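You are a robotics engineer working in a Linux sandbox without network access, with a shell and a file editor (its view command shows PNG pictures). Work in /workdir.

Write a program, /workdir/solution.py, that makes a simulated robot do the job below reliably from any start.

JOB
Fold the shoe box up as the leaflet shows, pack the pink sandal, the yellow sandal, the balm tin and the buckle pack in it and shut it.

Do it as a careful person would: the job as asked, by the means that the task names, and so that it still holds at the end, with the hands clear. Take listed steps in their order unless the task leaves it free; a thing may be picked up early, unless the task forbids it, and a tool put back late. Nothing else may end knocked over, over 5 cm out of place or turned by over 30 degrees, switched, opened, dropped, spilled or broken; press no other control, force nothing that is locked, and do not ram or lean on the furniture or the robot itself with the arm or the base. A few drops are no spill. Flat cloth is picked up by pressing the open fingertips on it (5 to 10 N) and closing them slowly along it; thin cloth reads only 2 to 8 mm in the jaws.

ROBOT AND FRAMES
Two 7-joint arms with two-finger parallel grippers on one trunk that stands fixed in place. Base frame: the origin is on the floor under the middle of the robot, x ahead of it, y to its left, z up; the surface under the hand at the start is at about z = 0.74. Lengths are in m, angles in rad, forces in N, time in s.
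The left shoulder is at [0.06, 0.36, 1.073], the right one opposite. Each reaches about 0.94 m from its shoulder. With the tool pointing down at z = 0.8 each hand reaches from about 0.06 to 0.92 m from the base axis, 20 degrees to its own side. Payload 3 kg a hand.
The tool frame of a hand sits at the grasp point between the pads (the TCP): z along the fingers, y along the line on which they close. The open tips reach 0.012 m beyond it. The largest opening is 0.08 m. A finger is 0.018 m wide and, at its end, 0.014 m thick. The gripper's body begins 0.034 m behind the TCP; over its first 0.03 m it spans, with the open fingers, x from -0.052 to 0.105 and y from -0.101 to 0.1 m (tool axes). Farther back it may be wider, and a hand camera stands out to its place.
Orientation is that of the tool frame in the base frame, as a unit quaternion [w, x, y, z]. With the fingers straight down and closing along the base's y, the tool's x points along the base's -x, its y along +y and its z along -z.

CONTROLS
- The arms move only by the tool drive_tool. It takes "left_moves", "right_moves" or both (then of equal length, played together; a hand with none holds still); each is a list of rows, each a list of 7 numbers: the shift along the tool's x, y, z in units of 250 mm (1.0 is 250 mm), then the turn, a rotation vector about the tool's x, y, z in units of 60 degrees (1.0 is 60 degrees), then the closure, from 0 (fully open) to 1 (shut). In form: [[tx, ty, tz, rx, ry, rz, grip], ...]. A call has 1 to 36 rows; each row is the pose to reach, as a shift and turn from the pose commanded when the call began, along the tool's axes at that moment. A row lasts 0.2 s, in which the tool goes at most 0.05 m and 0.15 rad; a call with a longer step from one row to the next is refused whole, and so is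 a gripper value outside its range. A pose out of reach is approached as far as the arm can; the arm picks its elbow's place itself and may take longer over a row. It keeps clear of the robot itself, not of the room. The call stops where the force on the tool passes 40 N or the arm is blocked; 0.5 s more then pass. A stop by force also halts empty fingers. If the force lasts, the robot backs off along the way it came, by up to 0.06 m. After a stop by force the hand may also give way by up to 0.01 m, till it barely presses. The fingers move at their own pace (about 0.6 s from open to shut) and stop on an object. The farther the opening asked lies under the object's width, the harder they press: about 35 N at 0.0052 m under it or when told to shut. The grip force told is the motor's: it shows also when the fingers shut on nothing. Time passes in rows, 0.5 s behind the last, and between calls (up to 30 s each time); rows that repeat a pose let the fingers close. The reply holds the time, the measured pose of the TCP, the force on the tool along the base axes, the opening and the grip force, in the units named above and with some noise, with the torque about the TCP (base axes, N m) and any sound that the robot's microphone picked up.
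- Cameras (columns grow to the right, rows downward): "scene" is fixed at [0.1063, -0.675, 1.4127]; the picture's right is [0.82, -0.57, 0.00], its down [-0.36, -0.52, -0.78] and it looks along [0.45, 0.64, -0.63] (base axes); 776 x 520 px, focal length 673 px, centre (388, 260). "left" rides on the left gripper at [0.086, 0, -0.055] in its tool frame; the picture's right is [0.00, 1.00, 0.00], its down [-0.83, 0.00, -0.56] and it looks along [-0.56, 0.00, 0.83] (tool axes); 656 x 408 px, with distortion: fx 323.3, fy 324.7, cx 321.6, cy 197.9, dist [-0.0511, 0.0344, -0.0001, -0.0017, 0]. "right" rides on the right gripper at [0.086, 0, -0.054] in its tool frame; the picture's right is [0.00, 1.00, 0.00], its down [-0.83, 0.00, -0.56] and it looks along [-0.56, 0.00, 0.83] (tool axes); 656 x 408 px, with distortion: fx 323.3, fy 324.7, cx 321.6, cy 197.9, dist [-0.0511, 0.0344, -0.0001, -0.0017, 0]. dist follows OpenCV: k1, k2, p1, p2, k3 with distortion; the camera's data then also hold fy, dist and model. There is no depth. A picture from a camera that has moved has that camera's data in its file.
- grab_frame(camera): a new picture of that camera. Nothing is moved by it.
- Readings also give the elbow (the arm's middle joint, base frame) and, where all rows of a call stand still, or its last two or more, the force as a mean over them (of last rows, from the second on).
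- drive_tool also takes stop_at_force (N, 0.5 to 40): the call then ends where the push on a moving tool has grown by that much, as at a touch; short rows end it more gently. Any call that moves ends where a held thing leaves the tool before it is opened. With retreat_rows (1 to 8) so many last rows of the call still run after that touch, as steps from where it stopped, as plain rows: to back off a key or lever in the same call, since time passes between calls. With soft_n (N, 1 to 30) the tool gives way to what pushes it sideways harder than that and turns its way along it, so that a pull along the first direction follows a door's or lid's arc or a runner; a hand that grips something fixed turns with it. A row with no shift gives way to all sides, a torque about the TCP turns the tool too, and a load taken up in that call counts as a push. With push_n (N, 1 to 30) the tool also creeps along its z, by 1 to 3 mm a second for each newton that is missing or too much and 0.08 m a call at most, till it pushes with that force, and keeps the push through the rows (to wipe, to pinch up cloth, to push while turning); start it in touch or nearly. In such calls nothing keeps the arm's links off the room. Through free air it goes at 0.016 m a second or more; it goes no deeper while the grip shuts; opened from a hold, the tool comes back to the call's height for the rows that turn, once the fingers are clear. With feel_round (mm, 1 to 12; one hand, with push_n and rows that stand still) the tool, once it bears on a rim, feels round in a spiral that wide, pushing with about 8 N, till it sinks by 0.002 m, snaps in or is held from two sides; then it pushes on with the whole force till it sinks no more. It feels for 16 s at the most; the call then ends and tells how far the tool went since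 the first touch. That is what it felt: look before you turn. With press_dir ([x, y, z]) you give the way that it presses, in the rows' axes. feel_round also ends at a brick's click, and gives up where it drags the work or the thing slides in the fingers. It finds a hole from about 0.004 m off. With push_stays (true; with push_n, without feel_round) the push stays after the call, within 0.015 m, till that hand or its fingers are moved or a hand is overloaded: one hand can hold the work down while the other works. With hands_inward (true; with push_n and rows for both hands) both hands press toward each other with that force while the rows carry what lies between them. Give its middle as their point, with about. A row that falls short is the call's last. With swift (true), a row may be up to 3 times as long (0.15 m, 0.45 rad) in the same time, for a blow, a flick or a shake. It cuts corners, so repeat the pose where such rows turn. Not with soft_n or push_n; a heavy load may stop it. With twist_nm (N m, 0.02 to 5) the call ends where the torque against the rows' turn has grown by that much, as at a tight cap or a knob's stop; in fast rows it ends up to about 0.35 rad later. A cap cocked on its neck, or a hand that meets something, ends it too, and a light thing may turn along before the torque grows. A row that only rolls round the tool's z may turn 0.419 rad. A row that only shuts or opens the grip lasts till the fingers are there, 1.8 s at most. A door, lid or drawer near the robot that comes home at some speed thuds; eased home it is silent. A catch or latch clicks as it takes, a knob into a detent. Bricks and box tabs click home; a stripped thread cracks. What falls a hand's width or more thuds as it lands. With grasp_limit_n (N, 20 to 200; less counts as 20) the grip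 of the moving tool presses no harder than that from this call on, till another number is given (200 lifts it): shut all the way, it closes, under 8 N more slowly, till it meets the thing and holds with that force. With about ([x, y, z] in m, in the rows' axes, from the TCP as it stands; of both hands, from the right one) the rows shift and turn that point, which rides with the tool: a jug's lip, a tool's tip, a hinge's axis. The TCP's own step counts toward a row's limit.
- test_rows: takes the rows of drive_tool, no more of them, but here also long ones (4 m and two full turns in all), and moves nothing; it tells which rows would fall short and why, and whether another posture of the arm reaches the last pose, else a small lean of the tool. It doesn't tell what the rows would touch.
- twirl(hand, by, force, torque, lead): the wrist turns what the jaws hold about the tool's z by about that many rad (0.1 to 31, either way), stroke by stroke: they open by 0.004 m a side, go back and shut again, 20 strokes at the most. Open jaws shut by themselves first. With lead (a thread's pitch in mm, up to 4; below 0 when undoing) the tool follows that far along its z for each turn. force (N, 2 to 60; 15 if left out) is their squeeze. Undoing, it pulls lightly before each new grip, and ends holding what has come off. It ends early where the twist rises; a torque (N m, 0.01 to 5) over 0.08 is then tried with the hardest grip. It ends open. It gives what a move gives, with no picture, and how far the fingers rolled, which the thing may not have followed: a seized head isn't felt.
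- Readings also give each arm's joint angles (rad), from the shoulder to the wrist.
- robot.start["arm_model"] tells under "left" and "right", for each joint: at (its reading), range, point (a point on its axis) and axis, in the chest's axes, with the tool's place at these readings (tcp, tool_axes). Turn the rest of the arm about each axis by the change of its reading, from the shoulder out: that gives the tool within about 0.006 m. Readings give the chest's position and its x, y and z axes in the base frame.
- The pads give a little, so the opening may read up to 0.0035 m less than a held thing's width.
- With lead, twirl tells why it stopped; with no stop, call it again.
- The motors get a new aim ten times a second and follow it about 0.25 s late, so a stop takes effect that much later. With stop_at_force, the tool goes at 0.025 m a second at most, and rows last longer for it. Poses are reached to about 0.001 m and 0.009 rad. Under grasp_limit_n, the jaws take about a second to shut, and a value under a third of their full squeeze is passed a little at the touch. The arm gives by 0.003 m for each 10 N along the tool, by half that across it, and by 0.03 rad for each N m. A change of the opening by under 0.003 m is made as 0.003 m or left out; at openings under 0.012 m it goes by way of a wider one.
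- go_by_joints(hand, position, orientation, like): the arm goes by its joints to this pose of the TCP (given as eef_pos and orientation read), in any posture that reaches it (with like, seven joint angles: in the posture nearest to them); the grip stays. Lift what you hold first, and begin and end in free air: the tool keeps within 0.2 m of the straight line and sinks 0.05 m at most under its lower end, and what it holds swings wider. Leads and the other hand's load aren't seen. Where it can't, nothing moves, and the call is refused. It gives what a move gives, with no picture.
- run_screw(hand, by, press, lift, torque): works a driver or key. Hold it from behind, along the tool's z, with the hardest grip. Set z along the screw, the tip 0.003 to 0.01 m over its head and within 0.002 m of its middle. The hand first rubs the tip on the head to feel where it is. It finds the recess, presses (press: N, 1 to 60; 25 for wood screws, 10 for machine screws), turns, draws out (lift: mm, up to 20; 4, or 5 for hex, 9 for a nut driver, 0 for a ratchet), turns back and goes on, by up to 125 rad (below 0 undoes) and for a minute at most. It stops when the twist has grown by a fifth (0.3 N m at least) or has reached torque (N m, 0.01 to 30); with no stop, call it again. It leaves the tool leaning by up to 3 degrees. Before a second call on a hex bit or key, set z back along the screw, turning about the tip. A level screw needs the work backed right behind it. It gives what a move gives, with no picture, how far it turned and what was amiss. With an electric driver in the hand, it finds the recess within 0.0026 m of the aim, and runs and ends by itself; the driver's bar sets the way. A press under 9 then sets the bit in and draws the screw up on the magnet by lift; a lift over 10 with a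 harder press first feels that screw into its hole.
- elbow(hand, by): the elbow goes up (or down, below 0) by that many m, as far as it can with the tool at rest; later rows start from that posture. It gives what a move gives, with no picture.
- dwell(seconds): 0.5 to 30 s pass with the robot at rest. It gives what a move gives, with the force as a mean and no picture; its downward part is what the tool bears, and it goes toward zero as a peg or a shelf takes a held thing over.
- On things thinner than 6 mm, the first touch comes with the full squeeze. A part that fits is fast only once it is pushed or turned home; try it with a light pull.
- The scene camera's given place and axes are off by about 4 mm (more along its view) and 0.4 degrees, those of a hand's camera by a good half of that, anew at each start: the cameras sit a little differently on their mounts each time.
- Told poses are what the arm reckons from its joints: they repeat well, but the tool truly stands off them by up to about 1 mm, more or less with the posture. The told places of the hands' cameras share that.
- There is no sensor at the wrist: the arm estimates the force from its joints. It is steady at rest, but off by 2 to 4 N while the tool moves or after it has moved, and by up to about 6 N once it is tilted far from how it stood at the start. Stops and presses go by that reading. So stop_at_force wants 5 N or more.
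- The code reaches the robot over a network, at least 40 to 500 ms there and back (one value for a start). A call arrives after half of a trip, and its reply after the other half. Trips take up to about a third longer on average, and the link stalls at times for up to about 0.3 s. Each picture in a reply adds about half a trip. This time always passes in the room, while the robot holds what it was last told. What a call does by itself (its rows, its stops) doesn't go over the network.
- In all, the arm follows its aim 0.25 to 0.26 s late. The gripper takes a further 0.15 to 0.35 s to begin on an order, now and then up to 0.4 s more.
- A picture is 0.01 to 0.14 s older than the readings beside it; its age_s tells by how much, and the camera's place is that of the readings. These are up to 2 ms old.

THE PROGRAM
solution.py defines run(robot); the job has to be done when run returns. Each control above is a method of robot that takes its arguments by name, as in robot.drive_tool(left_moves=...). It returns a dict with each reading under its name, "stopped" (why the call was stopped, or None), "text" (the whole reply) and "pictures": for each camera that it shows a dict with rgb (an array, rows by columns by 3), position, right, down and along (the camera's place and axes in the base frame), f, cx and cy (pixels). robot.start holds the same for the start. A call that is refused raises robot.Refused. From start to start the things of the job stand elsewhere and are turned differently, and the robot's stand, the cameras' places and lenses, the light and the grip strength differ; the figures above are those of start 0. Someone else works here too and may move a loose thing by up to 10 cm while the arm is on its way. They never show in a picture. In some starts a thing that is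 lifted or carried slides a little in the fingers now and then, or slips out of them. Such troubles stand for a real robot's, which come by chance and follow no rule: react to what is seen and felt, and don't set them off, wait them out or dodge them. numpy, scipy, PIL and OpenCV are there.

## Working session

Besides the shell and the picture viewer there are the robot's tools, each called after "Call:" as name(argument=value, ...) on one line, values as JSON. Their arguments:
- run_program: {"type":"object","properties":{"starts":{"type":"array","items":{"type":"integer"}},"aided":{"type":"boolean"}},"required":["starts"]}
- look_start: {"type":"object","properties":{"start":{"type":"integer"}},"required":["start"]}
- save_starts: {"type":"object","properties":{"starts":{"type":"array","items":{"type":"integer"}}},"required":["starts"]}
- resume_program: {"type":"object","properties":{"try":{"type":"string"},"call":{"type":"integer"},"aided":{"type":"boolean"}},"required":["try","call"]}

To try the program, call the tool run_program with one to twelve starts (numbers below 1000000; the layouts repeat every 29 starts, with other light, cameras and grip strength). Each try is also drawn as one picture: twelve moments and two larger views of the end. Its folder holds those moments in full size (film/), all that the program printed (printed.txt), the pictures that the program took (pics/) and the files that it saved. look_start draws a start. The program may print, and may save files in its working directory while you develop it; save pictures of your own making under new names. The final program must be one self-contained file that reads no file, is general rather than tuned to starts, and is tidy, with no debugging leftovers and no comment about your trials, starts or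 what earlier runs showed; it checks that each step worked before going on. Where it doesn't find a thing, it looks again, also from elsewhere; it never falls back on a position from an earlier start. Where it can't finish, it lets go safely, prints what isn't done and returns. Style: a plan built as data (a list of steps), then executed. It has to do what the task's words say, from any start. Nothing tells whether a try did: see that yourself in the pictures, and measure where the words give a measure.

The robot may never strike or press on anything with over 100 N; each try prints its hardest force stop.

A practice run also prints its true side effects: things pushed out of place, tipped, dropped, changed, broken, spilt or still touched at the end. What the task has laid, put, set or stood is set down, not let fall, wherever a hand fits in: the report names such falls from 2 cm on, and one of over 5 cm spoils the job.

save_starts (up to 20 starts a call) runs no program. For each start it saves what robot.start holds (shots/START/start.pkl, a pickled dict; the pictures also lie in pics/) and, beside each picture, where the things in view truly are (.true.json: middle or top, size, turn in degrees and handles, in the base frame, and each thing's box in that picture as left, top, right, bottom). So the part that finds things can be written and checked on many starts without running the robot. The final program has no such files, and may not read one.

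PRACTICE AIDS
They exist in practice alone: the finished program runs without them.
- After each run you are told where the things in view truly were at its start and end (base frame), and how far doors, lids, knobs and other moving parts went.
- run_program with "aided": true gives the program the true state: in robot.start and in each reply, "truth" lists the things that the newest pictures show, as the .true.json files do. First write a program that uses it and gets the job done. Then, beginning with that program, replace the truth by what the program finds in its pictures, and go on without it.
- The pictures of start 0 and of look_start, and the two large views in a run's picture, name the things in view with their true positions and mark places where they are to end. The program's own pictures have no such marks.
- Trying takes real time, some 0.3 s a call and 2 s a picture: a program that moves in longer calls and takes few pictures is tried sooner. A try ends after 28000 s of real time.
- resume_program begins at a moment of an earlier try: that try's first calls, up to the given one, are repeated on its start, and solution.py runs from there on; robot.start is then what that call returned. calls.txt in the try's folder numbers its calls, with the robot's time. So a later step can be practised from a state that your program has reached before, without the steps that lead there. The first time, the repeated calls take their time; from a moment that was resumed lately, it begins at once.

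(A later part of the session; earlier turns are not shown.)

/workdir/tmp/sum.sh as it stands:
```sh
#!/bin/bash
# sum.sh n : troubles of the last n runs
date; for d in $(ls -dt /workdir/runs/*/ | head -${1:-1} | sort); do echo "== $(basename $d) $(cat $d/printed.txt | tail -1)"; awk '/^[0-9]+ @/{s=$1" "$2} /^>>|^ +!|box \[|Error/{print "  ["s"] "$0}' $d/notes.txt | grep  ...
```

Call:
run_program(starts=[26,38,49,51,57,56,58,59,62,63], aided=true)

```text
start 26: the program ran to its end; ended at 1139 s after 575 calls; force stops 0; side effects: none; picture: runs/097_start26/film.png
truly, at the start (base frame, m): shoe box middle [0.516, -0.081, 0.741], turned 153.0 degrees; pink sandal middle [0.754, 0.349, 0.76], turned -157.0 degrees; shoe box inside top [0.516, -0.082, 0.743], turned 153.0 degrees; yellow sandal middle [0.561, -0.476, 0.76], turned -147.0 degrees; balm tin middle [0.721, 0.181, 0.75], turned -39.0 degrees; buckle pack middle [0.648, -0.329, 0.751], turned -112.0 degrees; shoe box inner wall middle [0.589, 0.064, 0.741], turned to -0.0 degrees (shut 90.0, open 0.0); shoe box wall top middle [0.577, 0.039, 0.741], turned to -0.0 degrees (shut 90.0, open 0.0); shoe box front wall middle [0.564, 0.014, 0.741], turned to -0.0 degrees (shut 90.0, open 0.0); shoe box right front ear middle [0.448, 0.074, 0.741], turned to -0.0 degrees (shut 90.0, open 0.0); shoe box lid middle [0.423, -0.266, 0.741], turned to -0.0 degrees (shut 90.0, open 0.0); shoe box back wall middle [0.469, -0.176, 0.741], turned to -0.0 degrees (shut 90.0, open 0.0); shoe box left lid wing middle [0.53, -0.323, 0.741], turned to 0.0 degrees (shut 90.0, open 0.0); shoe box lid flap middle [0.38, -0.352, 0.741], turned to 0.0 degrees (shut 90.0, open 0.0); shoe box left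 back ear middle [0.586, -0.234, 0.741], turned to 0.0 degrees (shut 90.0, open 0.0); shoe box right lid wing middle [0.314, -0.214, 0.741], turned to 0.0 degrees (shut 90.0, open 0.0)
truly, at the end (base frame, m): shoe box middle [0.544, 0.07, 0.741], turned 179.0 degrees; shoe box wall top middle [0.545, 0.149, 0.791], turned to 76.6 degrees (shut 90.0, open 0.0); shoe box front wall middle [0.545, 0.152, 0.766], turned to 89.6 degrees (shut 90.0, open 0.0); shoe box inner wall middle [0.545, 0.145, 0.768], turned to 102.4 degrees (shut 90.0, open 0.0); shoe box lid flap middle [0.545, 0.14, 0.764], turned to 84.9 degrees (shut 90.0, open 0.0); shoe box lid middle [0.544, 0.063, 0.787], turned to 94.8 degrees (shut 90.0, open 0.0); shoe box left lid wing middle [0.643, 0.064, 0.768], turned to 98.3 degrees (shut 90.0, open 0.0); shoe box right lid wing middle [0.445, 0.067, 0.768], turned to 98.0 degrees (shut 90.0, open 0.0); shoe box left side middle [0.65, 0.069, 0.766], turned to 91.3 degrees (shut 90.0, open 0.0); shoe box right side middle [0.438, 0.072, 0.766], turned to 91.4 degrees (shut 90.0, open 0.0); shoe box back wall middle [0.543, -0.012, 0.766], turned to 87.6 degrees (shut 90.0, open 0.0); box leaflet middle [0.888, -0.018, 0.873], turned -94.0 degrees
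truly, parts that move: shoe box inner wall turns from 90 (shut) to 0 (open) degrees: -0 at the start, -0 to 122.3 on the way, 102.4 at the end; shoe box wall top turns from 90 (shut) to 0 (open) degrees: -0 at the start, -0.1 to 86.2 on the way, 76.6 at the end; shoe box front wall turns from 90 (shut) to 0 (open) degrees: -0 at the start, -0 to 90.5 on the way, 89.6 at the end; shoe box right front ear turns from 90 (shut) to 0 (open) degrees: -0 at the start, -65.6 to 146.9 on the way, 89.6 at the end; shoe box lid turns from 90 (shut) to 0 (open) degrees: -0 at the start, -0.4 to 94.8 on the way, 94.8 at the end; shoe box back wall turns from 90 (shut) to 0 (open) degrees: -0 at the start, -18.1 to 90.6 on the way, 87.6 at the end; shoe box left lid wing turns from 90 (shut) to 0 (open) degrees: 0 at the start, 0 to 164.7 on the way, 98.3 at the end; shoe box lid flap turns from 90 (shut) to 0 (open) degrees: 0 at the start, 0 to 113.8 on the way, 84.9 at the end
END in step 26, 0 troubles, 1445s real

start 38: the program ran to its end; ended at 1098 s after 568 calls; force stops 2, the hardest at 40 N; side effects: none; picture: runs/097_start38/film.png
truly, at the start (base frame, m): shoe box middle [0.53, 0.037, 0.742], turned -172.0 degrees; pink sandal middle [0.432, 0.278, 0.76], turned 83.0 degrees; shoe box inside top [0.53, 0.035, 0.743], turned -172.0 degrees; yellow sandal middle [0.364, -0.37, 0.76], turned -143.0 degrees; balm tin middle [0.409, 0.412, 0.75], turned 54.0 degrees; buckle pack middle [0.462, -0.437, 0.751], turned -94.0 degrees; shoe box inner wall middle [0.509, 0.197, 0.741], turned to 0.0 degrees (shut 90.0, open 0.0); shoe box wall top middle [0.512, 0.17, 0.742], turned to 0.0 degrees (shut 90.0, open 0.0); shoe box front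 wall middle [0.516, 0.142, 0.742], turned to 0.0 degrees (shut 90.0, open 0.0); shoe box left front ear middle [0.646, 0.16, 0.742], turned to 0.0 degrees (shut 90.0, open 0.0); shoe box lid flap middle [0.57, -0.265, 0.741], turned to 0.0 degrees (shut 90.0, open 0.0); shoe box right front ear middle [0.386, 0.126, 0.742], turned to 0.0 degrees (shut 90.0, open 0.0); shoe box left side middle [0.66, 0.054, 0.742], turned to -0.0 degrees (shut 90.0, open 0.0); shoe box lid middle [0.557, -0.169, 0.741], turned to 0.0 degrees (shut 90.0, open 0.0); shoe box right lid wing middle [0.438, -0.188, 0.741], turned to 0.0 degrees (shut 90.0, open 0.0); box leaflet middle [0.787, 0.036, 0.873], turned -87.0 degrees
truly, at the end (base frame, m): shoe box middle [0.484, 0.075, 0.741], turned -180.0 degrees; shoe box inside top [0.484, 0.073, 0.743], turned -180.0 degrees; shoe box wall top middle [0.484, 0.153, 0.791], turned to 85.6 degrees (shut 90.0, open 0.0); shoe box front wall middle [0.484, 0.157, 0.766], turned to 89.4 degrees (shut 90.0, open 0.0); shoe box inner wall middle [0.484, 0.15, 0.767], turned to 93.5 degrees (shut 90.0, open 0.0); shoe box lid flap middle [0.484, 0.145, 0.766], turned to 85.7 degrees (shut 90.0, open 0.0); shoe box lid middle [0.485, 0.068, 0.788], turned to 94.1 degrees (shut 90.0, open 0.0); shoe box right lid wing middle [0.385, 0.07, 0.77], turned to 97.8 degrees (shut 90.0, open 0.0); shoe box left lid wing middle [0.584, 0.071, 0.77], turned to 97.4 degrees (shut 90.0, open 0.0); shoe box right side middle [0.379, 0.075, 0.766], turned to 91.4 degrees (shut 90.0, open 0.0); shoe box left side middle [0.591, 0.075, 0.766], turned to 89.9 degrees (shut 90.0, open 0.0); shoe box back wall middle [0.485, -0.008, 0.766], turned to 87.6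 degrees (shut 90.0, open 0.0); box leaflet middle [0.787, 0.036, 0.873], turned -87.0 degrees
truly, parts that move: shoe box inner wall turns from 90 (shut) to 0 (open) degrees: 0 at the start, 0 to 110 on the way, 93.5 at the end; shoe box wall top turns from 90 (shut) to 0 (open) degrees: 0 at the start, -0.1 to 97.9 on the way, 85.6 at the end; shoe box front wall turns from 90 (shut) to 0 (open) degrees: 0 at the start, 0 to 90.5 on the way, 89.4 at the end; shoe box left front ear turns from 90 (shut) to 0 (open) degrees: 0 at the start, -40.6 to 145.8 on the way, 89.6 at the end; shoe box lid flap turns from 90 (shut) to 0 (open) degrees: 0 at the start, 0 to 111.8 on the way, 85.7 at the end; shoe box right front ear turns from 90 (shut) to 0 (open) degrees: 0 at the start, -67.3 to 145 on the way, 89.6 at the end; shoe box left side turns from 90 (shut) to 0 (open) degrees: -0 at the start, -0 to 151.4 on the way, 89.9 at the end; shoe box lid turns from 90 (shut) to 0 (open) degrees: 0 at the start, -0.3 to 94.1 on the way, 94.1 at the end
END in step 26, 0 troubles, 1416s real

start 49: the program ran to its end; ended at 1175 s after 593 calls; force stops 1, the hardest at 40 N; side effects: none; picture: runs/097_start49/film.png
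truly, at the start (base frame, m): shoe box middle [0.455, 0.005, 0.741], turned 148.0 degrees; pink sandal middle [0.447, 0.324, 0.76], turned -2.0 degrees; shoe box inside top [0.454, 0.004, 0.743], turned 148.0 degrees; yellow sandal middle [0.548, -0.317, 0.76], turned 159.0 degrees; balm tin middle [0.717, 0.249, 0.75], turned 19.0 degrees; buckle pack middle [0.57, -0.413, 0.751], turned 91.0 degrees; shoe box left back ear middle [0.51, -0.154, 0.741], turned to 0.0 degrees (shut 90.0, open 0.0); shoe box left lid wing middle [0.446, -0.237, 0.741], turned to 0.0 degrees (shut 90.0, open 0.0); shoe box left side middle [0.566, -0.064, 0.741], turned to 0.0 degrees (shut 90.0, open 0.0); shoe box back wall middle [0.399, -0.085, 0.741], turned to -0.0 degrees (shut 90.0, open 0.0); box leaflet middle [0.808, -0.042, 0.873], turned -98.0 degrees; shoe box lid middle [0.345, -0.171, 0.741], turned to -0.0 degrees (shut 90.0, open 0.0); shoe box left front ear middle [0.622, 0.027, 0.741], turned to -0.0 degrees (shut 90.0, open 0.0); shoe box inner wall middle [0.54, 0.142, 0.741], turned to -0.0 degrees (shut 90.0, open 0.0); shoe box wall top middle [0.525, 0.119, 0.741], turned to -0.0 degrees (shut 90.0, open 0.0); shoe box lid flap middle [0.294, -0.253, 0.741], turned to 0.0 degrees (shut 90.0, open 0.0)
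truly, at the end (base frame, m): shoe box wall top middle [0.5, 0.156, 0.791], turned to 86.7 degrees (shut 90.0, open 0.0); shoe box front wall middle [0.5, 0.159, 0.766], turned to 89.4 degrees (shut 90.0, open 0.0); shoe box inner wall middle [0.5, 0.152, 0.767], turned to 92.5 degrees (shut 90.0, open 0.0); shoe box lid flap middle [0.5, 0.148, 0.768], turned to 86.4 degrees (shut 90.0, open 0.0); shoe box lid middle [0.5, 0.07, 0.789], turned to 93.3 degrees (shut 90.0, open 0.0); shoe box left lid wing middle [0.599, 0.073, 0.771], turned to 99.1 degrees (shut 90.0, open 0.0); shoe box right lid wing middle [0.4, 0.074, 0.771], turned to 99.1 degrees (shut 90.0, open 0.0); shoe box left side middle [0.606, 0.077, 0.766], turned to 90.0 degrees (shut 90.0, open 0.0); shoe box right side middle [0.394, 0.078, 0.766], turned to 91.5 degrees (shut 90.0, open 0.0); shoe box back wall middle [0.499, -0.005, 0.766], turned to 87.5 degrees (shut 90.0, open 0.0); box leaflet middle [0.808, -0.042, 0.873], turned -98.0 degrees
truly, parts that move: shoe box left back ear turns from 90 (shut) to 0 (open) degrees: 0 at the start, -49.7 to 150.8 on the way, 89.4 at the end; shoe box left lid wing turns from 90 (shut) to 0 (open) degrees: 0 at the start, 0 to 166 on the way, 99.1 at the end; shoe box left side turns from 90 (shut) to 0 (open) degrees: 0 at the start, 0 to 153.8 on the way, 90 at the end; shoe box back wall turns from 90 (shut) to 0 (open) degrees: -0 at the start, -7.1 to 90.5 on the way, 87.5 at the end; shoe box lid turns from 90 (shut) to 0 (open) degrees: -0 at the start, -0.4 to 93.3 on the way, 93.3 at the end; shoe box left front ear turns from 90 (shut) to 0 (open) degrees: -0 at the start, -49.3 to 142.8 on the way, 89.6 at the end; shoe box inner wall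 turns from 90 (shut) to 0 (open) degrees: -0 at the start, -0 to 109.8 on the way, 92.5 at the end; shoe box wall top turns from 90 (shut) to 0 (open) degrees: -0 at the start, -0.1 to 98 on the way, 86.7 at the end
END in step 26, 1 troubles, 1471s real

start 51: the program ran to its end; ended at 1226 s after 585 calls; force stops 0; side effects: none; picture: runs/097_start51/film.png
truly, at the start (base frame, m): shoe box middle [0.608, 0.069, 0.741], turned -154.0 degrees; pink sandal middle [0.626, 0.398, 0.76], turned -164.0 degrees; shoe box inside top [0.608, 0.068, 0.743], turned -154.0 degrees; yellow sandal middle [0.517, -0.359, 0.76], turned -37.0 degrees; balm tin middle [0.799, 0.296, 0.75], turned -2.0 degrees; buckle pack middle [0.766, -0.342, 0.751], turned -41.0 degrees; shoe box right lid wing middle [0.591, -0.173, 0.741], turned to 0.0 degrees (shut 90.0, open 0.0); shoe box lid flap middle [0.741, -0.204, 0.741], turned to 0.0 degrees (shut 90.0, open 0.0); shoe box lid middle [0.698, -0.117, 0.741], turned to 0.0 degrees (shut 90.0, open 0.0); shoe box inner wall middle [0.537, 0.215, 0.741], turned to -0.0 degrees (shut 90.0, open 0.0); shoe box wall top middle [0.549, 0.19, 0.741], turned to -0.0 degrees (shut 90.0, open 0.0); shoe box front wall middle [0.561, 0.165, 0.741], turned to -0.0 degrees (shut 90.0, open 0.0); shoe box back wall middle [0.654, -0.026, 0.741], turned to -0.0 degrees (shut 90.0, open 0.0); shoe box right back ear middle [0.536, -0.083, 0.741], turned to 0.0 degrees (shut 90.0, open 0.0); shoe box left front ear middle [0.679, 0.223, 0.741], turned to -0.0 degrees (shut 90.0, open 0.0); shoe box left lid wing middle [0.808, -0.067, 0.741], turned to 0.0 degrees (shut 90.0, open 0.0)
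truly, at the end (base frame, m): shoe box middle [0.641, 0.081, 0.741], turned -180.0 degrees; shoe box wall top middle [0.64, 0.16, 0.791], turned to 86.5 degrees (shut 90.0, open 0.0); shoe box front wall middle [0.64, 0.163, 0.766], turned to 89.4 degrees (shut 90.0, open 0.0); shoe box inner wall middle [0.64, 0.156, 0.767], turned to 92.6 degrees (shut 90.0, open 0.0); shoe box lid flap middle [0.64, 0.151, 0.765], turned to 85.2 degrees (shut 90.0, open 0.0); shoe box lid middle [0.641, 0.074, 0.788], turned to 94.5 degrees (shut 90.0, open 0.0); shoe box left lid wing middle [0.74, 0.077, 0.769], turned to 98.1 degrees (shut 90.0, open 0.0); shoe box right lid wing middle [0.541, 0.076, 0.769], turned to 96.1 degrees (shut 90.0, open 0.0); shoe box left side middle [0.747, 0.081, 0.766], turned to 89.9 degrees (shut 90.0, open 0.0); shoe box right side middle [0.535, 0.081, 0.766], turned to 91.4 degrees (shut 90.0, open 0.0); shoe box back wall middle [0.641, -0.002, 0.766], turned to 87.6 degrees (shut 90.0, open 0.0); box leaflet middle [0.989, -0.026, 0.873], turned -86.0 degrees
truly, parts that move: shoe box right lid wing turns from 90 (shut) to 0 (open) degrees: 0 at the start, 0 to 161.7 on the way, 96.1 at the end; shoe box lid flap turns from 90 (shut) to 0 (open) degrees: 0 at the start, 0 to 104.3 on the way, 85.2 at the end; shoe box lid turns from 90 (shut) to 0 (open) degrees: 0 at the start, -0.5 to 94.5 on the way, 94.5 at the end; shoe box inner wall turns from 90 (shut) to 0 (open) degrees: -0 at the start, -0 to 109.8 on the way, 92.6 at the end; shoe box wall top turns from 90 (shut) to 0 (open) degrees: -0 at the start, -0.1 to 97.8 on the way, 86.5 at the end; shoe box front wall turns from 90 (shut) to 0 (open) degrees: -0 at the start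, -0 to 90.5 on the way, 89.4 at the end; shoe box back wall turns from 90 (shut) to 0 (open) degrees: -0 at the start, -7.9 to 90.6 on the way, 87.6 at the end; shoe box right back ear turns from 90 (shut) to 0 (open) degrees: 0 at the start, -62.8 to 151.6 on the way, 89.5 at the end
END in step 26, 1 troubles, 1577s real

start 57: the program ran to its end; ended at 1216 s after 609 calls; force stops 0; side effects: none; picture: runs/097_start57/film.png
truly, at the start (base frame, m): shoe box middle [0.478, 0.096, 0.741], turned 154.0 degrees; pink sandal middle [0.556, 0.397, 0.76], turned 15.0 degrees; shoe box inside top [0.477, 0.095, 0.743], turned 154.0 degrees; yellow sandal middle [0.399, -0.361, 0.76], turned -99.0 degrees; balm tin middle [0.416, 0.346, 0.75], turned -73.0 degrees; buckle pack middle [0.704, -0.319, 0.751], turned 120.0 degrees; shoe box left back ear middle [0.55, -0.056, 0.741], turned to 0.0 degrees (shut 90.0, open 0.0); shoe box left lid wing middle [0.496, -0.146, 0.741], turned to 0.0 degrees (shut 90.0, open 0.0); shoe box left side middle [0.596, 0.04, 0.741], turned to 0.0 degrees (shut 90.0, open 0.0); box leaflet middle [0.856, -0.011, 0.873], turned -92.0 degrees; shoe box lid middle [0.388, -0.091, 0.741], turned to -0.0 degrees (shut 90.0, open 0.0); shoe box back wall middle [0.432, 0.0, 0.741], turned to -0.0 degrees (shut 90.0, open 0.0); shoe box inner wall middle [0.547, 0.242, 0.741], turned to -0.0 degrees (shut 90.0, open 0.0); shoe box wall top middle [0.536, 0.217, 0.741], turned to -0.0 degrees (shut 90.0, open 0.0); shoe box front wall middle [0.524, 0.192, 0.741], turned to -0.0 degrees (shut 90.0, open 0.0); shoe box right front ear middle [0.406, 0.25, 0.741], turned to -0.0 degrees (shut 90.0, open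 0.0)
truly, at the end (base frame, m): shoe box wall top middle [0.51, 0.153, 0.791], turned to 86.6 degrees (shut 90.0, open 0.0); shoe box front wall middle [0.51, 0.157, 0.766], turned to 89.4 degrees (shut 90.0, open 0.0); shoe box inner wall middle [0.51, 0.149, 0.767], turned to 92.6 degrees (shut 90.0, open 0.0); shoe box lid flap middle [0.51, 0.145, 0.766], turned to 85.6 degrees (shut 90.0, open 0.0); shoe box lid middle [0.509, 0.068, 0.788], turned to 94.1 degrees (shut 90.0, open 0.0); shoe box left lid wing middle [0.608, 0.069, 0.769], turned to 98.7 degrees (shut 90.0, open 0.0); shoe box right lid wing middle [0.409, 0.072, 0.769], turned to 97.6 degrees (shut 90.0, open 0.0); shoe box left side middle [0.615, 0.073, 0.766], turned to 91.3 degrees (shut 90.0, open 0.0); shoe box right side middle [0.403, 0.076, 0.766], turned to 91.5 degrees (shut 90.0, open 0.0); shoe box back wall middle [0.508, -0.008, 0.766], turned to 87.6 degrees (shut 90.0, open 0.0); lock pin middle [0.489, -0.565, 0.774], turned -90.0 degrees; lock pin middle [0.535, -0.565, 0.774], turned -90.0 degrees; guide pin middle [0.577, -0.565, 0.782], turned -90.0 degrees; box leaflet middle [0.856, -0.011, 0.873], turned -92.0 degrees; guide pin middle [0.617, -0.565, 0.782], turned -90.0 degrees
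truly, parts that move: shoe box left back ear turns from 90 (shut) to 0 (open) degrees: 0 at the start, -51.8 to 149.9 on the way, 89.5 at the end; shoe box left lid wing turns from 90 (shut) to 0 (open) degrees: 0 at the start, 0 to 165.6 on the way, 98.7 at the end; shoe box left side turns from 90 (shut) to 0 (open) degrees: 0 at the start, 0 to 154.5 on the way, 91.3 at the end; shoe box lid turns from 90 (shut) to 0 (open) degrees: -0 at the start, -0.2 to 94.1 on the way, 94.1 at the end; shoe box back wall turns from 90 (shut) to 0 (open) degrees: -0 at the start, -5.8 to 90.6 on the way, 87.6 at the end; shoe box inner wall turns from 90 (shut) to 0 (open) degrees: -0 at the start, -0 to 109.9 on the way, 92.6 at the end; shoe box wall top turns from 90 (shut) to 0 (open) degrees: -0 at the start, -0.1 to 98.1 on the way, 86.6 at the end; shoe box front wall turns from 90 (shut) to 0 (open) degrees: -0 at the start, -0 to 90.5 on the way, 89.4 at the end
END in step 26, 2 troubles, 1445s real

start 56: the program ran to its end; ended at 1344 s after 612 calls; force stops 0; side effects: none; picture: runs/097_start56/film.png
truly, at the start (base frame, m): shoe box middle [0.646, 0.015, 0.741], turned 143.0 degrees; pink sandal middle [0.52, 0.363, 0.76], turned 106.0 degrees; shoe box inside top [0.645, 0.013, 0.743], turned 143.0 degrees; yellow sandal middle [0.549, -0.391, 0.76], turned -172.0 degrees; balm tin middle [0.659, 0.323, 0.75], turned -150.0 degrees; buckle pack middle [0.847, -0.217, 0.751], turned 47.0 degrees; shoe box lid flap middle [0.463, -0.228, 0.741], turned to 0.0 degrees (shut 90.0, open 0.0); shoe box lid middle [0.521, -0.151, 0.741], turned to -0.0 degrees (shut 90.0, open 0.0); shoe box right front ear middle [0.606, 0.179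, 0.741], turned to -0.0 degrees (shut 90.0, open 0.0); shoe box left lid wing middle [0.616, -0.226, 0.741], turned to 0.0 degrees (shut 90.0, open 0.0); shoe box right side middle [0.542, 0.094, 0.741], turned to 0.0 degrees (shut 90.0, open 0.0); shoe box right lid wing middle [0.423, -0.081, 0.741], turned to 0.0 degrees (shut 90.0, open 0.0); shoe box back wall middle [0.582, -0.07, 0.741], turned to -0.0 degrees (shut 90.0, open 0.0); shoe box right back ear middle [0.478, 0.009, 0.741], turned to 0.0 degrees (shut 90.0, open 0.0); shoe box left back ear middle [0.687, -0.149, 0.741], turned to 0.0 degrees (shut 90.0, open 0.0); shoe box front wall middle [0.71, 0.099, 0.741], turned to -0.0 degrees (shut 90.0, open 0.0)
truly, at the end (base frame, m): shoe box middle [0.648, 0.063, 0.741], turned -177.0 degrees; shoe box wall top middle [0.644, 0.141, 0.791], turned to 84.7 degrees (shut 90.0, open 0.0); shoe box front wall middle [0.644, 0.145, 0.766], turned to 89.4 degrees (shut 90.0, open 0.0); shoe box inner wall middle [0.644, 0.137, 0.767], turned to 94.4 degrees (shut 90.0, open 0.0); shoe box lid middle [0.649, 0.056, 0.787], turned to 94.8 degrees (shut 90.0, open 0.0); shoe box left lid wing middle [0.747, 0.063, 0.768], turned to 99.2 degrees (shut 90.0, open 0.0); shoe box right lid wing middle [0.549, 0.053, 0.768], turned to 96.5 degrees (shut 90.0, open 0.0); shoe box left side middle [0.754, 0.068, 0.766], turned to 91.2 degrees (shut 90.0, open 0.0); shoe box right side middle [0.543, 0.057, 0.766], turned to 91.4 degrees (shut 90.0, open 0.0); shoe box back wall middle [0.653, -0.02, 0.766], turned to 87.6 degrees (shut 90.0, open 0.0); box leaflet middle [0.967, 0.101, 0.873], turned -77.0 degrees
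truly, parts that move: shoe box lid flap turns from 90 (shut) to 0 (open) degrees: 0 at the start, 0 to 110.5 on the way, 84.9 at the end; shoe box lid turns from 90 (shut) to 0 (open) degrees: -0 at the start, -0.2 to 94.8 on the way, 94.8 at the end; shoe box right front ear turns from 90 (shut) to 0 (open) degrees: -0 at the start, -63.8 to 145.6 on the way, 89.6 at the end; shoe box left lid wing turns from 90 (shut) to 0 (open) degrees: 0 at the start, 0 to 166.1 on the way, 99.2 at the end; shoe box right side turns from 90 (shut) to 0 (open) degrees: 0 at the start, 0 to 157.9 on the way, 91.4 at the end; shoe box right lid wing turns from 90 (shut) to 0 (open) degrees: 0 at the start, 0 to 161.8 on the way, 96.5 at the end; shoe box back wall turns from 90 (shut) to 0 (open) degrees: -0 at the start, -5.8 to 90.5 on the way, 87.6 at the end; shoe box right back ear turns from 90 (shut) to 0 (open) degrees: 0 at the start, -64.2 to 150.5 on the way, 89.5 at the end
END in step 26, 1 troubles, 1670s real

start 58: the program ran to its end; ended at 1339 s after 663 calls; force stops 2, the hardest at 40 N; side effects: none; picture: runs/097_start58/film.png
truly, at the start (base frame, m): shoe box middle [0.447, 0.064, 0.741], turned 169.0 degrees; pink sandal middle [0.397, 0.386, 0.76], turned -42.0 degrees; shoe box inside top [0.446, 0.062, 0.743], turned 169.0 degrees; yellow sandal middle [0.722, -0.261, 0.76], turned -149.0 degrees; balm tin middle [0.563, 0.371, 0.75], turned 171.0 degrees; buckle pack middle [0.401, -0.319, 0.751], turned -111.0 degrees; shoe box inner wall middle [0.479, 0.222, 0.741], turned to -0.0 degrees (shut 90.0, open 0.0); shoe box left lid wing middle [0.523, -0.166, 0.741], turned to 0.0 degrees (shut 90.0, open 0.0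); shoe box wall top middle [0.473, 0.196, 0.741], turned to -0.0 degrees (shut 90.0, open 0.0); shoe box left back ear middle [0.554, -0.065, 0.741], turned to 0.0 degrees (shut 90.0, open 0.0); shoe box front wall middle [0.468, 0.168, 0.741], turned to -0.0 degrees (shut 90.0, open 0.0); shoe box left front ear middle [0.596, 0.143, 0.741], turned to -0.0 degrees (shut 90.0, open 0.0); box leaflet middle [0.723, 0.062, 0.873], turned -89.0 degrees; shoe box right front ear middle [0.34, 0.196, 0.741], turned to -0.0 degrees (shut 90.0, open 0.0); shoe box lid middle [0.406, -0.139, 0.741], turned to 0.0 degrees (shut 90.0, open 0.0); shoe box lid flap middle [0.386, -0.234, 0.741], turned to 0.0 degrees (shut 90.0, open 0.0)
truly, at the end (base frame, m): shoe box wall top middle [0.429, 0.159, 0.791], turned to 82.9 degrees (shut 90.0, open 0.0); shoe box front wall middle [0.429, 0.162, 0.766], turned to 89.5 degrees (shut 90.0, open 0.0); shoe box inner wall middle [0.429, 0.155, 0.767], turned to 96.2 degrees (shut 90.0, open 0.0); shoe box lid flap middle [0.429, 0.151, 0.766], turned to 85.8 degrees (shut 90.0, open 0.0); shoe box lid middle [0.429, 0.073, 0.789], turned to 93.9 degrees (shut 90.0, open 0.0); shoe box right lid wing middle [0.329, 0.077, 0.77], turned to 98.1 degrees (shut 90.0, open 0.0); shoe box left lid wing middle [0.528, 0.075, 0.77], turned to 98.9 degrees (shut 90.0, open 0.0); shoe box right side middle [0.323, 0.081, 0.766], turned to 91.5 degrees (shut 90.0, open 0.0); shoe box left side middle [0.535, 0.079, 0.766], turned to 91.5 degrees (shut 90.0, open 0.0); shoe box back wall middle [0.428, -0.002, 0.766], turned to 87.6 degrees (shut 90.0, open 0.0); box leaflet middle [0.723, 0.062, 0.873], turned -89.0 degrees; lock pin middle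 [0.485, -0.515, 0.774], turned -90.0 degrees; guide pin middle [0.527, -0.515, 0.782], turned -90.0 degrees; guide pin middle [0.567, -0.515, 0.782], turned -90.0 degrees
truly, parts that move: shoe box inner wall turns from 90 (shut) to 0 (open) degrees: -0 at the start, -0 to 111 on the way, 96.2 at the end; shoe box left lid wing turns from 90 (shut) to 0 (open) degrees: 0 at the start, 0 to 165.9 on the way, 98.9 at the end; shoe box wall top turns from 90 (shut) to 0 (open) degrees: -0 at the start, -0.1 to 90.4 on the way, 82.9 at the end; shoe box left back ear turns from 90 (shut) to 0 (open) degrees: 0 at the start, -68.2 to 152.2 on the way, 89.5 at the end; shoe box front wall turns from 90 (shut) to 0 (open) degrees: -0 at the start, -0 to 90.5 on the way, 89.5 at the end; shoe box left front ear turns from 90 (shut) to 0 (open) degrees: -0 at the start, -67.9 to 149.4 on the way, 89.6 at the end; shoe box right front ear turns from 90 (shut) to 0 (open) degrees: -0 at the start, -67.2 to 146.5 on the way, 89.6 at the end; shoe box lid turns from 90 (shut) to 0 (open) degrees: 0 at the start, -0.5 to 93.9 on the way, 93.9 at the end
END in step 26, 0 troubles, 1554s real

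start 59: the program ran to its end; ended at 1198 s after 583 calls; force stops 0; side effects: none; picture: runs/097_start59/film.png
truly, at the start (base frame, m): shoe box middle [0.512, -0.037, 0.741], turned -174.0 degrees; pink sandal middle [0.478, 0.281, 0.76], turned -18.0 degrees; shoe box inside top [0.512, -0.038, 0.743], turned -174.0 degrees; yellow sandal middle [0.479, -0.457, 0.76], turned 86.0 degrees; balm tin middle [0.698, 0.233, 0.75], turned 132.0 degrees; buckle pack middle [0.725, -0.339, 0.751], turned 82.0 degrees; shoe box left front ear middle [0.632, 0.083, 0.741], turned to -0.0 degrees (shut 90.0, open 0.0); shoe box inner wall middle [0.496, 0.124, 0.741], turned to -0.0 degrees (shut 90.0, open 0.0); shoe box wall top middle [0.499, 0.097, 0.741], turned to -0.0 degrees (shut 90.0, open 0.0); shoe box left side middle [0.642, -0.024, 0.741], turned to 0.0 degrees (shut 90.0, open 0.0); shoe box lid flap middle [0.542, -0.339, 0.741], turned to 0.0 degrees (shut 90.0, open 0.0); shoe box lid middle [0.532, -0.243, 0.741], turned to 0.0 degrees (shut 90.0, open 0.0); shoe box left lid wing middle [0.653, -0.234, 0.741], turned to 0.0 degrees (shut 90.0, open 0.0); shoe box front wall middle [0.501, 0.069, 0.741], turned to -0.0 degrees (shut 90.0, open 0.0); box leaflet middle [0.859, -0.059, 0.873], turned -94.0 degrees; shoe box back wall middle [0.522, -0.143, 0.741], turned to -0.0 degrees (shut 90.0, open 0.0)
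truly, at the end (base frame, m): shoe box wall top middle [0.492, 0.169, 0.791], turned to 81.9 degrees (shut 90.0, open 0.0); shoe box front wall middle [0.492, 0.172, 0.766], turned to 89.5 degrees (shut 90.0, open 0.0); shoe box inner wall middle [0.492, 0.165, 0.767], turned to 97.2 degrees (shut 90.0, open 0.0); shoe box lid flap middle [0.492, 0.16, 0.765], turned to 85.5 degrees (shut 90.0, open 0.0); shoe box lid middle [0.492, 0.083, 0.788], turned to 94.3 degrees (shut 90.0, open 0.0); shoe box right lid wing middle [0.393, 0.086, 0.769], turned to 97.2 degrees (shut 90.0, open 0.0); shoe box left lid wing middle [0.591, 0.086, 0.769], turned to 98.8 degrees (shut 90.0, open 0.0); shoe box right side middle [0.386, 0.09, 0.766], turned to 91.5 degrees (shut 90.0, open 0.0); shoe box left side middle [0.598, 0.09, 0.766], turned to 91.4 degrees (shut 90.0, open 0.0); shoe box back wall middle [0.492, 0.008, 0.766], turned to 87.6 degrees (shut 90.0, open 0.0); box leaflet middle [0.859, -0.059, 0.873], turned -94.0 degrees
truly, parts that move: shoe box left front ear turns from 90 (shut) to 0 (open) degrees: -0 at the start, -60.9 to 144 on the way, 89.6 at the end; shoe box inner wall turns from 90 (shut) to 0 (open) degrees: -0 at the start, -0 to 109.5 on the way, 97.2 at the end; shoe box wall top turns from 90 (shut) to 0 (open) degrees: -0 at the start, -0.1 to 98 on the way, 81.9 at the end; shoe box left side turns from 90 (shut) to 0 (open) degrees: 0 at the start, 0 to 157.3 on the way, 91.4 at the end; shoe box lid flap turns from 90 (shut) to 0 (open) degrees: 0 at the start, 0 to 115 on the way, 85.5 at the end; shoe box lid turns from 90 (shut) to 0 (open) degrees: 0 at the start, -0.2 to 94.3 on the way, 94.3 at the end; shoe box left lid wing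 turns from 90 (shut) to 0 (open) degrees: 0 at the start, 0 to 165.5 on the way, 98.8 at the end; shoe box front wall turns from 90 (shut) to 0 (open) degrees: -0 at the start, -0 to 90.5 on the way, 89.5 at the end
END in step 26, 0 troubles, 1471s real

start 62: the program ran to its end; ended at 1121 s after 585 calls; force stops 0; side effects: none; picture: runs/097_start62/film.png
truly, at the start (base frame, m): shoe box middle [0.663, -0.011, 0.741], turned 171.0 degrees; pink sandal middle [0.614, 0.337, 0.76], turned -68.0 degrees; shoe box inside top [0.663, -0.012, 0.743], turned 171.0 degrees; yellow sandal middle [0.514, -0.421, 0.76], turned 68.0 degrees; balm tin middle [0.699, 0.229, 0.75], turned -95.0 degrees; buckle pack middle [0.694, -0.426, 0.751], turned 81.0 degrees; shoe box right front ear middle [0.551, 0.117, 0.741], turned to -0.0 degrees (shut 90.0, open 0.0); shoe box lid flap middle [0.613, -0.31, 0.741], turned to 0.0 degrees (shut 90.0, open 0.0); shoe box lid middle [0.629, -0.215, 0.741], turned to 0.0 degrees (shut 90.0, open 0.0); shoe box right lid wing middle [0.509, -0.198, 0.741], turned to 0.0 degrees (shut 90.0, open 0.0); shoe box right side middle [0.533, 0.011, 0.741], turned to 0.0 degrees (shut 90.0, open 0.0); shoe box inner wall middle [0.689, 0.149, 0.741], turned to -0.0 degrees (shut 90.0, open 0.0); shoe box wall top middle [0.685, 0.122, 0.741], turned to -0.0 degrees (shut 90.0, open 0.0); shoe box front wall middle [0.68, 0.094, 0.741], turned to -0.0 degrees (shut 90.0, open 0.0); shoe box left lid wing middle [0.748, -0.238, 0.741], turned to 0.0 degrees (shut 90.0, open 0.0); shoe box back wall middle [0.646, -0.115, 0.741], turned to -0.0 degrees (shut 90.0, open 0.0)
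truly, at the end (base frame, m): shoe box wall top middle [0.638, 0.157, 0.791], turned to 86.1 degrees (shut 90.0, open 0.0); shoe box front wall middle [0.638, 0.16, 0.766], turned to 89.4 degrees (shut 90.0, open 0.0); shoe box inner wall middle [0.638, 0.153, 0.767], turned to 93.1 degrees (shut 90.0, open 0.0); shoe box lid flap middle [0.638, 0.148, 0.768], turned to 86.3 degrees (shut 90.0, open 0.0); shoe box lid middle [0.638, 0.071, 0.789], turned to 93.5 degrees (shut 90.0, open 0.0); shoe box left lid wing middle [0.737, 0.074, 0.77], turned to 97.4 degrees (shut 90.0, open 0.0); shoe box right lid wing middle [0.538, 0.074, 0.77], turned to 97.6 degrees (shut 90.0, open 0.0); shoe box left side middle [0.744, 0.078, 0.766], turned to 91.3 degrees (shut 90.0, open 0.0); shoe box right side middle [0.532, 0.078, 0.766], turned to 91.5 degrees (shut 90.0, open 0.0); shoe box back wall middle [0.638, -0.004, 0.766], turned to 87.5 degrees (shut 90.0, open 0.0); box leaflet middle [1.001, -0.013, 0.873], turned -91.0 degrees
truly, parts that move: shoe box right front ear turns from 90 (shut) to 0 (open) degrees: -0 at the start, -69.1 to 145.2 on the way, 89.6 at the end; shoe box lid flap turns from 90 (shut) to 0 (open) degrees: 0 at the start, 0 to 110.2 on the way, 86.3 at the end; shoe box lid turns from 90 (shut) to 0 (open) degrees: 0 at the start, -0.3 to 93.5 on the way, 93.5 at the end; shoe box right lid wing turns from 90 (shut) to 0 (open) degrees: 0 at the start, 0 to 163.8 on the way, 97.6 at the end; shoe box right side turns from 90 (shut) to 0 (open) degrees: 0 at the start, 0 to 159.4 on the way, 91.5 at the end; shoe box inner wall turns from 90 (shut) to 0 (open) degrees: -0 at the start, -0 to 109.9 on the way, 93.1 at the end; shoe box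 wall top turns from 90 (shut) to 0 (open) degrees: -0 at the start, -0.1 to 98.3 on the way, 86.1 at the end; shoe box front wall turns from 90 (shut) to 0 (open) degrees: -0 at the start, -0 to 90.5 on the way, 89.4 at the end
END in step 26, 0 troubles, 1361s real

start 63: the program ran to its end; ended at 1414 s after 575 calls; force stops 0; side effects: none; picture: runs/097_start63/film.png
truly, at the start (base frame, m): shoe box middle [0.437, 0.092, 0.741], turned 151.0 degrees; pink sandal middle [0.351, 0.378, 0.76], turned 91.0 degrees; shoe box inside top [0.436, 0.09, 0.743], turned 151.0 degrees; yellow sandal middle [0.302, -0.383, 0.76], turned 53.0 degrees; balm tin middle [0.429, 0.372, 0.75], turned 76.0 degrees; buckle pack middle [0.476, -0.248, 0.751], turned -82.0 degrees; box leaflet middle [0.771, -0.071, 0.873], turned -98.0 degrees; shoe box inner wall middle [0.514, 0.234, 0.741], turned to -0.0 degrees (shut 90.0, open 0.0); shoe box left lid wing middle [0.442, -0.151, 0.741], turned to 0.0 degrees (shut 90.0, open 0.0); shoe box wall top middle [0.501, 0.21, 0.741], turned to -0.0 degrees (shut 90.0, open 0.0); shoe box left back ear middle [0.501, -0.064, 0.741], turned to 0.0 degrees (shut 90.0, open 0.0); shoe box front wall middle [0.488, 0.185, 0.741], turned to -0.0 degrees (shut 90.0, open 0.0); shoe box right front ear middle [0.373, 0.249, 0.741], turned to -0.0 degrees (shut 90.0, open 0.0); shoe box left front ear middle [0.603, 0.123, 0.741], turned to -0.0 degrees (shut 90.0, open 0.0); shoe box left side middle [0.552, 0.029, 0.741], turned to 0.0 degrees (shut 90.0, open 0.0); guide pin middle [0.567, -0.565, 0.782], turned -90.0 degrees
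truly, at the end (base frame, m): shoe box wall top middle [0.486, 0.156, 0.791], turned to 79.9 degrees (shut 90.0, open 0.0); shoe box front wall middle [0.487, 0.159, 0.766], turned to 89.5 degrees (shut 90.0, open 0.0); shoe box inner wall middle [0.486, 0.152, 0.768], turned to 99.1 degrees (shut 90.0, open 0.0); shoe box lid middle [0.476, 0.071, 0.787], turned to 94.8 degrees (shut 90.0, open 0.0); shoe box left lid wing middle [0.574, 0.061, 0.768], turned to 98.8 degrees (shut 90.0, open 0.0); shoe box right lid wing middle [0.378, 0.085, 0.768], turned to 99.1 degrees (shut 90.0, open 0.0); shoe box left side middle [0.582, 0.065, 0.766], turned to 91.1 degrees (shut 90.0, open 0.0); shoe box right side middle [0.372, 0.091, 0.766], turned to 91.5 degrees (shut 90.0, open 0.0); shoe box back wall middle [0.467, -0.004, 0.766], turned to 87.6 degrees (shut 90.0, open 0.0); box leaflet middle [0.771, -0.071, 0.873], turned -98.0 degrees; lock pin middle [0.439, -0.565, 0.774], turned -90.0 degrees; lock pin middle [0.485, -0.565, 0.774], turned -90.0 degrees; pouring bush middle [0.393, -0.565, 0.779], turned -90.0 degrees; guide pin middle [0.527, -0.565, 0.782], turned -90.0 degrees; air vent middle [0.353, -0.565, 0.776], turned -90.0 degrees; guide pin middle [0.567, -0.565, 0.782], turned -90.0 degrees
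truly, parts that move: shoe box inner wall turns from 90 (shut) to 0 (open) degrees: -0 at the start, -0 to 109.3 on the way, 99.1 at the end; shoe box left lid wing turns from 90 (shut) to 0 (open) degrees: 0 at the start, 0 to 165.7 on the way, 98.8 at the end; shoe box wall top turns from 90 (shut) to 0 (open) degrees: -0 at the start, -0.1 to 96.9 on the way, 79.9 at the end; shoe box left back ear turns from 90 (shut) to 0 (open) degrees: 0 at the start, -51.7 to 150.7 on the way, 89.5 at the end; shoe box front wall turns from 90 (shut) to 0 (open) degrees: -0 at the start, -0 to 90.5 on the way, 89.5 at the end; shoe box right front ear turns from 90 (shut) to 0 (open) degrees: -0 at the start, -67.8 to 146.8 on the way, 89.6 at the end; shoe box left front ear turns from 90 (shut) to 0 (open) degrees: -0 at the start, -51.3 to 145.5 on the way, 89.6 at the end; shoe box left side turns from 90 (shut) to 0 (open) degrees: 0 at the start, 0 to 154.4 on the way, 91.1 at the end
END in step 26, 1 troubles, 1646s real
```

```bash
cd /workdir && ls && wc -l src/* && cat build.py && tmp/sum.sh 10 175 24 | grep -v peek | head -150
```

```text
build.py
data
dev
pics
runs
shots
solution.py
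src
start0
tmp
tools_montage.py
tools_truth.py
   89 src/a_head.py
  102 src/b_view.py
  235 src/c_box.py
  168 src/d_things.py
  206 src/e_arms.py
  182 src/f_job.py
  403 src/g_fold.py
  138 src/h_lid.py
  201 src/i_pack.py
   58 src/j_plan.py
   79 src/z_dev.py
 1861 total
#!/usr/bin/env python3
# build.py final | build.py [last=N] [from=RUN:STEP[,RUN:STEP..]] [call=N] [step=K] [peek=1] [extra=file]
import sys, glob, pickle, base64, zlib
parts = sorted(glob.glob('/workdir/src/[a-y]_*.py')); s = ''.join(open(p).read() for p in parts)
if sys.argv[1:] != ['final']:
    s += open('/workdir/src/z_dev.py').read(); a = dict(x.split('=') for x in sys.argv[1:])
    if 'last' in a: s += f"LAST = {a['last']}\n"
    if 'peek' in a: s += 'PEEKING = True\n'
    if 'extra' in a: s += open(a['extra']).read()
    if 'from' in a:
        sts = []
        for item in a['from'].split(','):
            run, step = item.split(':'); d = sorted(glob.glob(f'/workdir/runs/{run}*'), key=len)[0]; st = pickle.load(open(d + '/states.pkl', 'rb'))['states'][int(step)]
            if 'call' in a: st['n'] = int(a['call']); st['aim'] = {}
            if 'step' in a: st['step'] = int(a['step'])
            st['clock'] = ([float(l.split()[1][:-1]) for l in open(d + '/log.txt') if l[0].isdigit() and ' pic ' not in l and int(l.split()[0]) <= st['n']] or [st.get('clock', 0)])[-1]
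            sts.append(st); print('resume', d.split('/')[-1], 'call', st['n'])
        s += f"RESUME = {base64.b64encode(zlib.compress(pickle.dumps(sts)))!r}\n"
else: s = ''.join(l for l in s.splitlines(True) if not l.lstrip().startswith('PEEK('))
open('/workdir/solution.py', 'w').write(s); compile(s, 'solution.py', 'exec')
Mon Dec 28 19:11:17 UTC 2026
== 097_start26 END in step 26, 0 troubles, 1445s real
  [0 @0]    box [516.7 -82.2 -26.9] work [534.  80.   0.] edge 350 margin 14
  [12 @221]    ! 269 press_home:1321 stopped in row 8 (left hand): the held thing left the tool; the commanded pose is now the measured one
== 097_start38 END in step 26, 0 troubles, 1416s real
  [0 @0]    box [530.6  34.9   7.6] work [470.  80.   0.] edge 250 margin 15
  [3 @37]    ! 47 lift_edge:1137 stopped in row 12 (right hand): the force on the tool passed its limit at 40 N (the readings are from after the stop); the commanded pose is n
  [12 @223]    ! 249 lock_tabs:1328 stopped in row 2 (left hand): the held thing left the tool; the commanded pose is now the measured one
  [23 @477]    ! 482 part_sandals:1720 stopped in row 7 (left hand): the force on the tool passed its limit at 40 N (the readings are from after the stop); the commanded pose 
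== 097_start49 END in step 26, 1 troubles, 1471s real
  [0 @0]    box [454.3   4.4 -31.8] work [488.  80.   0.] edge 300 margin 14
  [1 @10] >> make room for folding: the yellow sandal is not in the jaws
  [12 @253]    ! 279 lock_tabs:1328 stopped in row 2 (left hand): the held thing left the tool; the commanded pose is now the measured one
  [23 @501]    ! 514 part_sandals:1720 stopped in row 13 (left hand): the force on the tool passed its limit at 40 N (the readings are from after the stop); the commanded pose
== 097_start51 END in step 26, 1 troubles, 1577s real
  [0 @0]    box [606.9  69.6  25.9] work [632.  72.   0.] edge 448 margin 14
  [12 @207]    ! 233 lock_tabs:1328 stopped in row 2 (left hand): the held thing left the tool; the commanded pose is now the measured one
  [12 @207]    ! 234 lock_tabs:1328 stopped in row 2 (left hand): the held thing left the tool; the commanded pose is now the measured one
  [12 @207]    ! 251 press_home:1321 stopped in row 6 (left hand): the held thing left the tool; the commanded pose is now the measured one
  [18 @356] >> prise up the flap: the flap stays flat
== 097_start56 END in step 26, 1 troubles, 1670s real
  [0 @0]    box [645.   13.8 -37. ] work [632.  80.   2.] edge 448 margin 12
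  [18 @383] >> prise up the flap: the flap stays flat
== 097_start57 END in step 26, 2 troubles, 1445s real
  [0 @0]    box [476.8  96.6 -25.5] work [498.  80.   0.] edge 298 margin 30
  [1 @10]    ! 18 set_down:1619 stopped in row 5 (left hand): the held thing left the tool; the commanded pose is now the measured one
  [1 @10] >> make room for folding: the pink sandal has slipped out of the jaws
  [22 @481]    ! 492 set_down:1619 stopped in row 8 (right hand): the held thing left the tool; the commanded pose is now the measured one
  [22 @481] >> pack the yellow sandal: the yellow sandal has slipped out of the jaws
== 097_start58 END in step 26, 0 troubles, 1554s real
  [0 @0]    box [447.3  62.5 -11.6] work [422.  88.   0.] edge 250 margin 2
  [12 @296]    ! 322 lock_tabs:1328 stopped in row 2 (left hand): the held thing left the tool; the commanded pose is now the measured one
  [12 @296]    ! 340 press_home:1321 stopped in row 7 (left hand): the held thing left the tool; the commanded pose is now the measured one
  [23 @572]    ! 585 part_sandals:1720 stopped in row 10 (left hand): the force on the tool passed its limit at 40 N (the readings are from after the stop); the commanded pose
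  [23 @572]    ! 586 part_sandals:1720 stopped in row 2 (left hand): the force on the tool passed its limit at 40 N (the readings are from after the stop); the commanded pose 
== 097_start59 END in step 26, 0 troubles, 1471s real
  [0 @0]    box [512.1 -37.    5.6] work [490.  80.   0.] edge 298 margin 22
  [12 @234]    ! 260 lock_tabs:1328 stopped in row 2 (left hand): the held thing left the tool; the commanded pose is now the measured one
== 097_start62 END in step 26, 0 troubles, 1361s real
  [0 @0]    box [663.4 -11.6  -9.5] work [632.  80.   0.] edge 448 margin 14
== 097_start63 END in step 26, 1 troubles, 1646s real
  [0 @0]    box [437.2  90.4 -28.7] work [478.  80.  -6.] edge 250 margin 14
  [12 @220]    ! 246 lock_tabs:1328 stopped in row 2 (left hand): the held thing left the tool; the commanded pose is now the measured one
  [22 @451] >> pack the yellow sandal: the yellow sandal is not in the jaws
```

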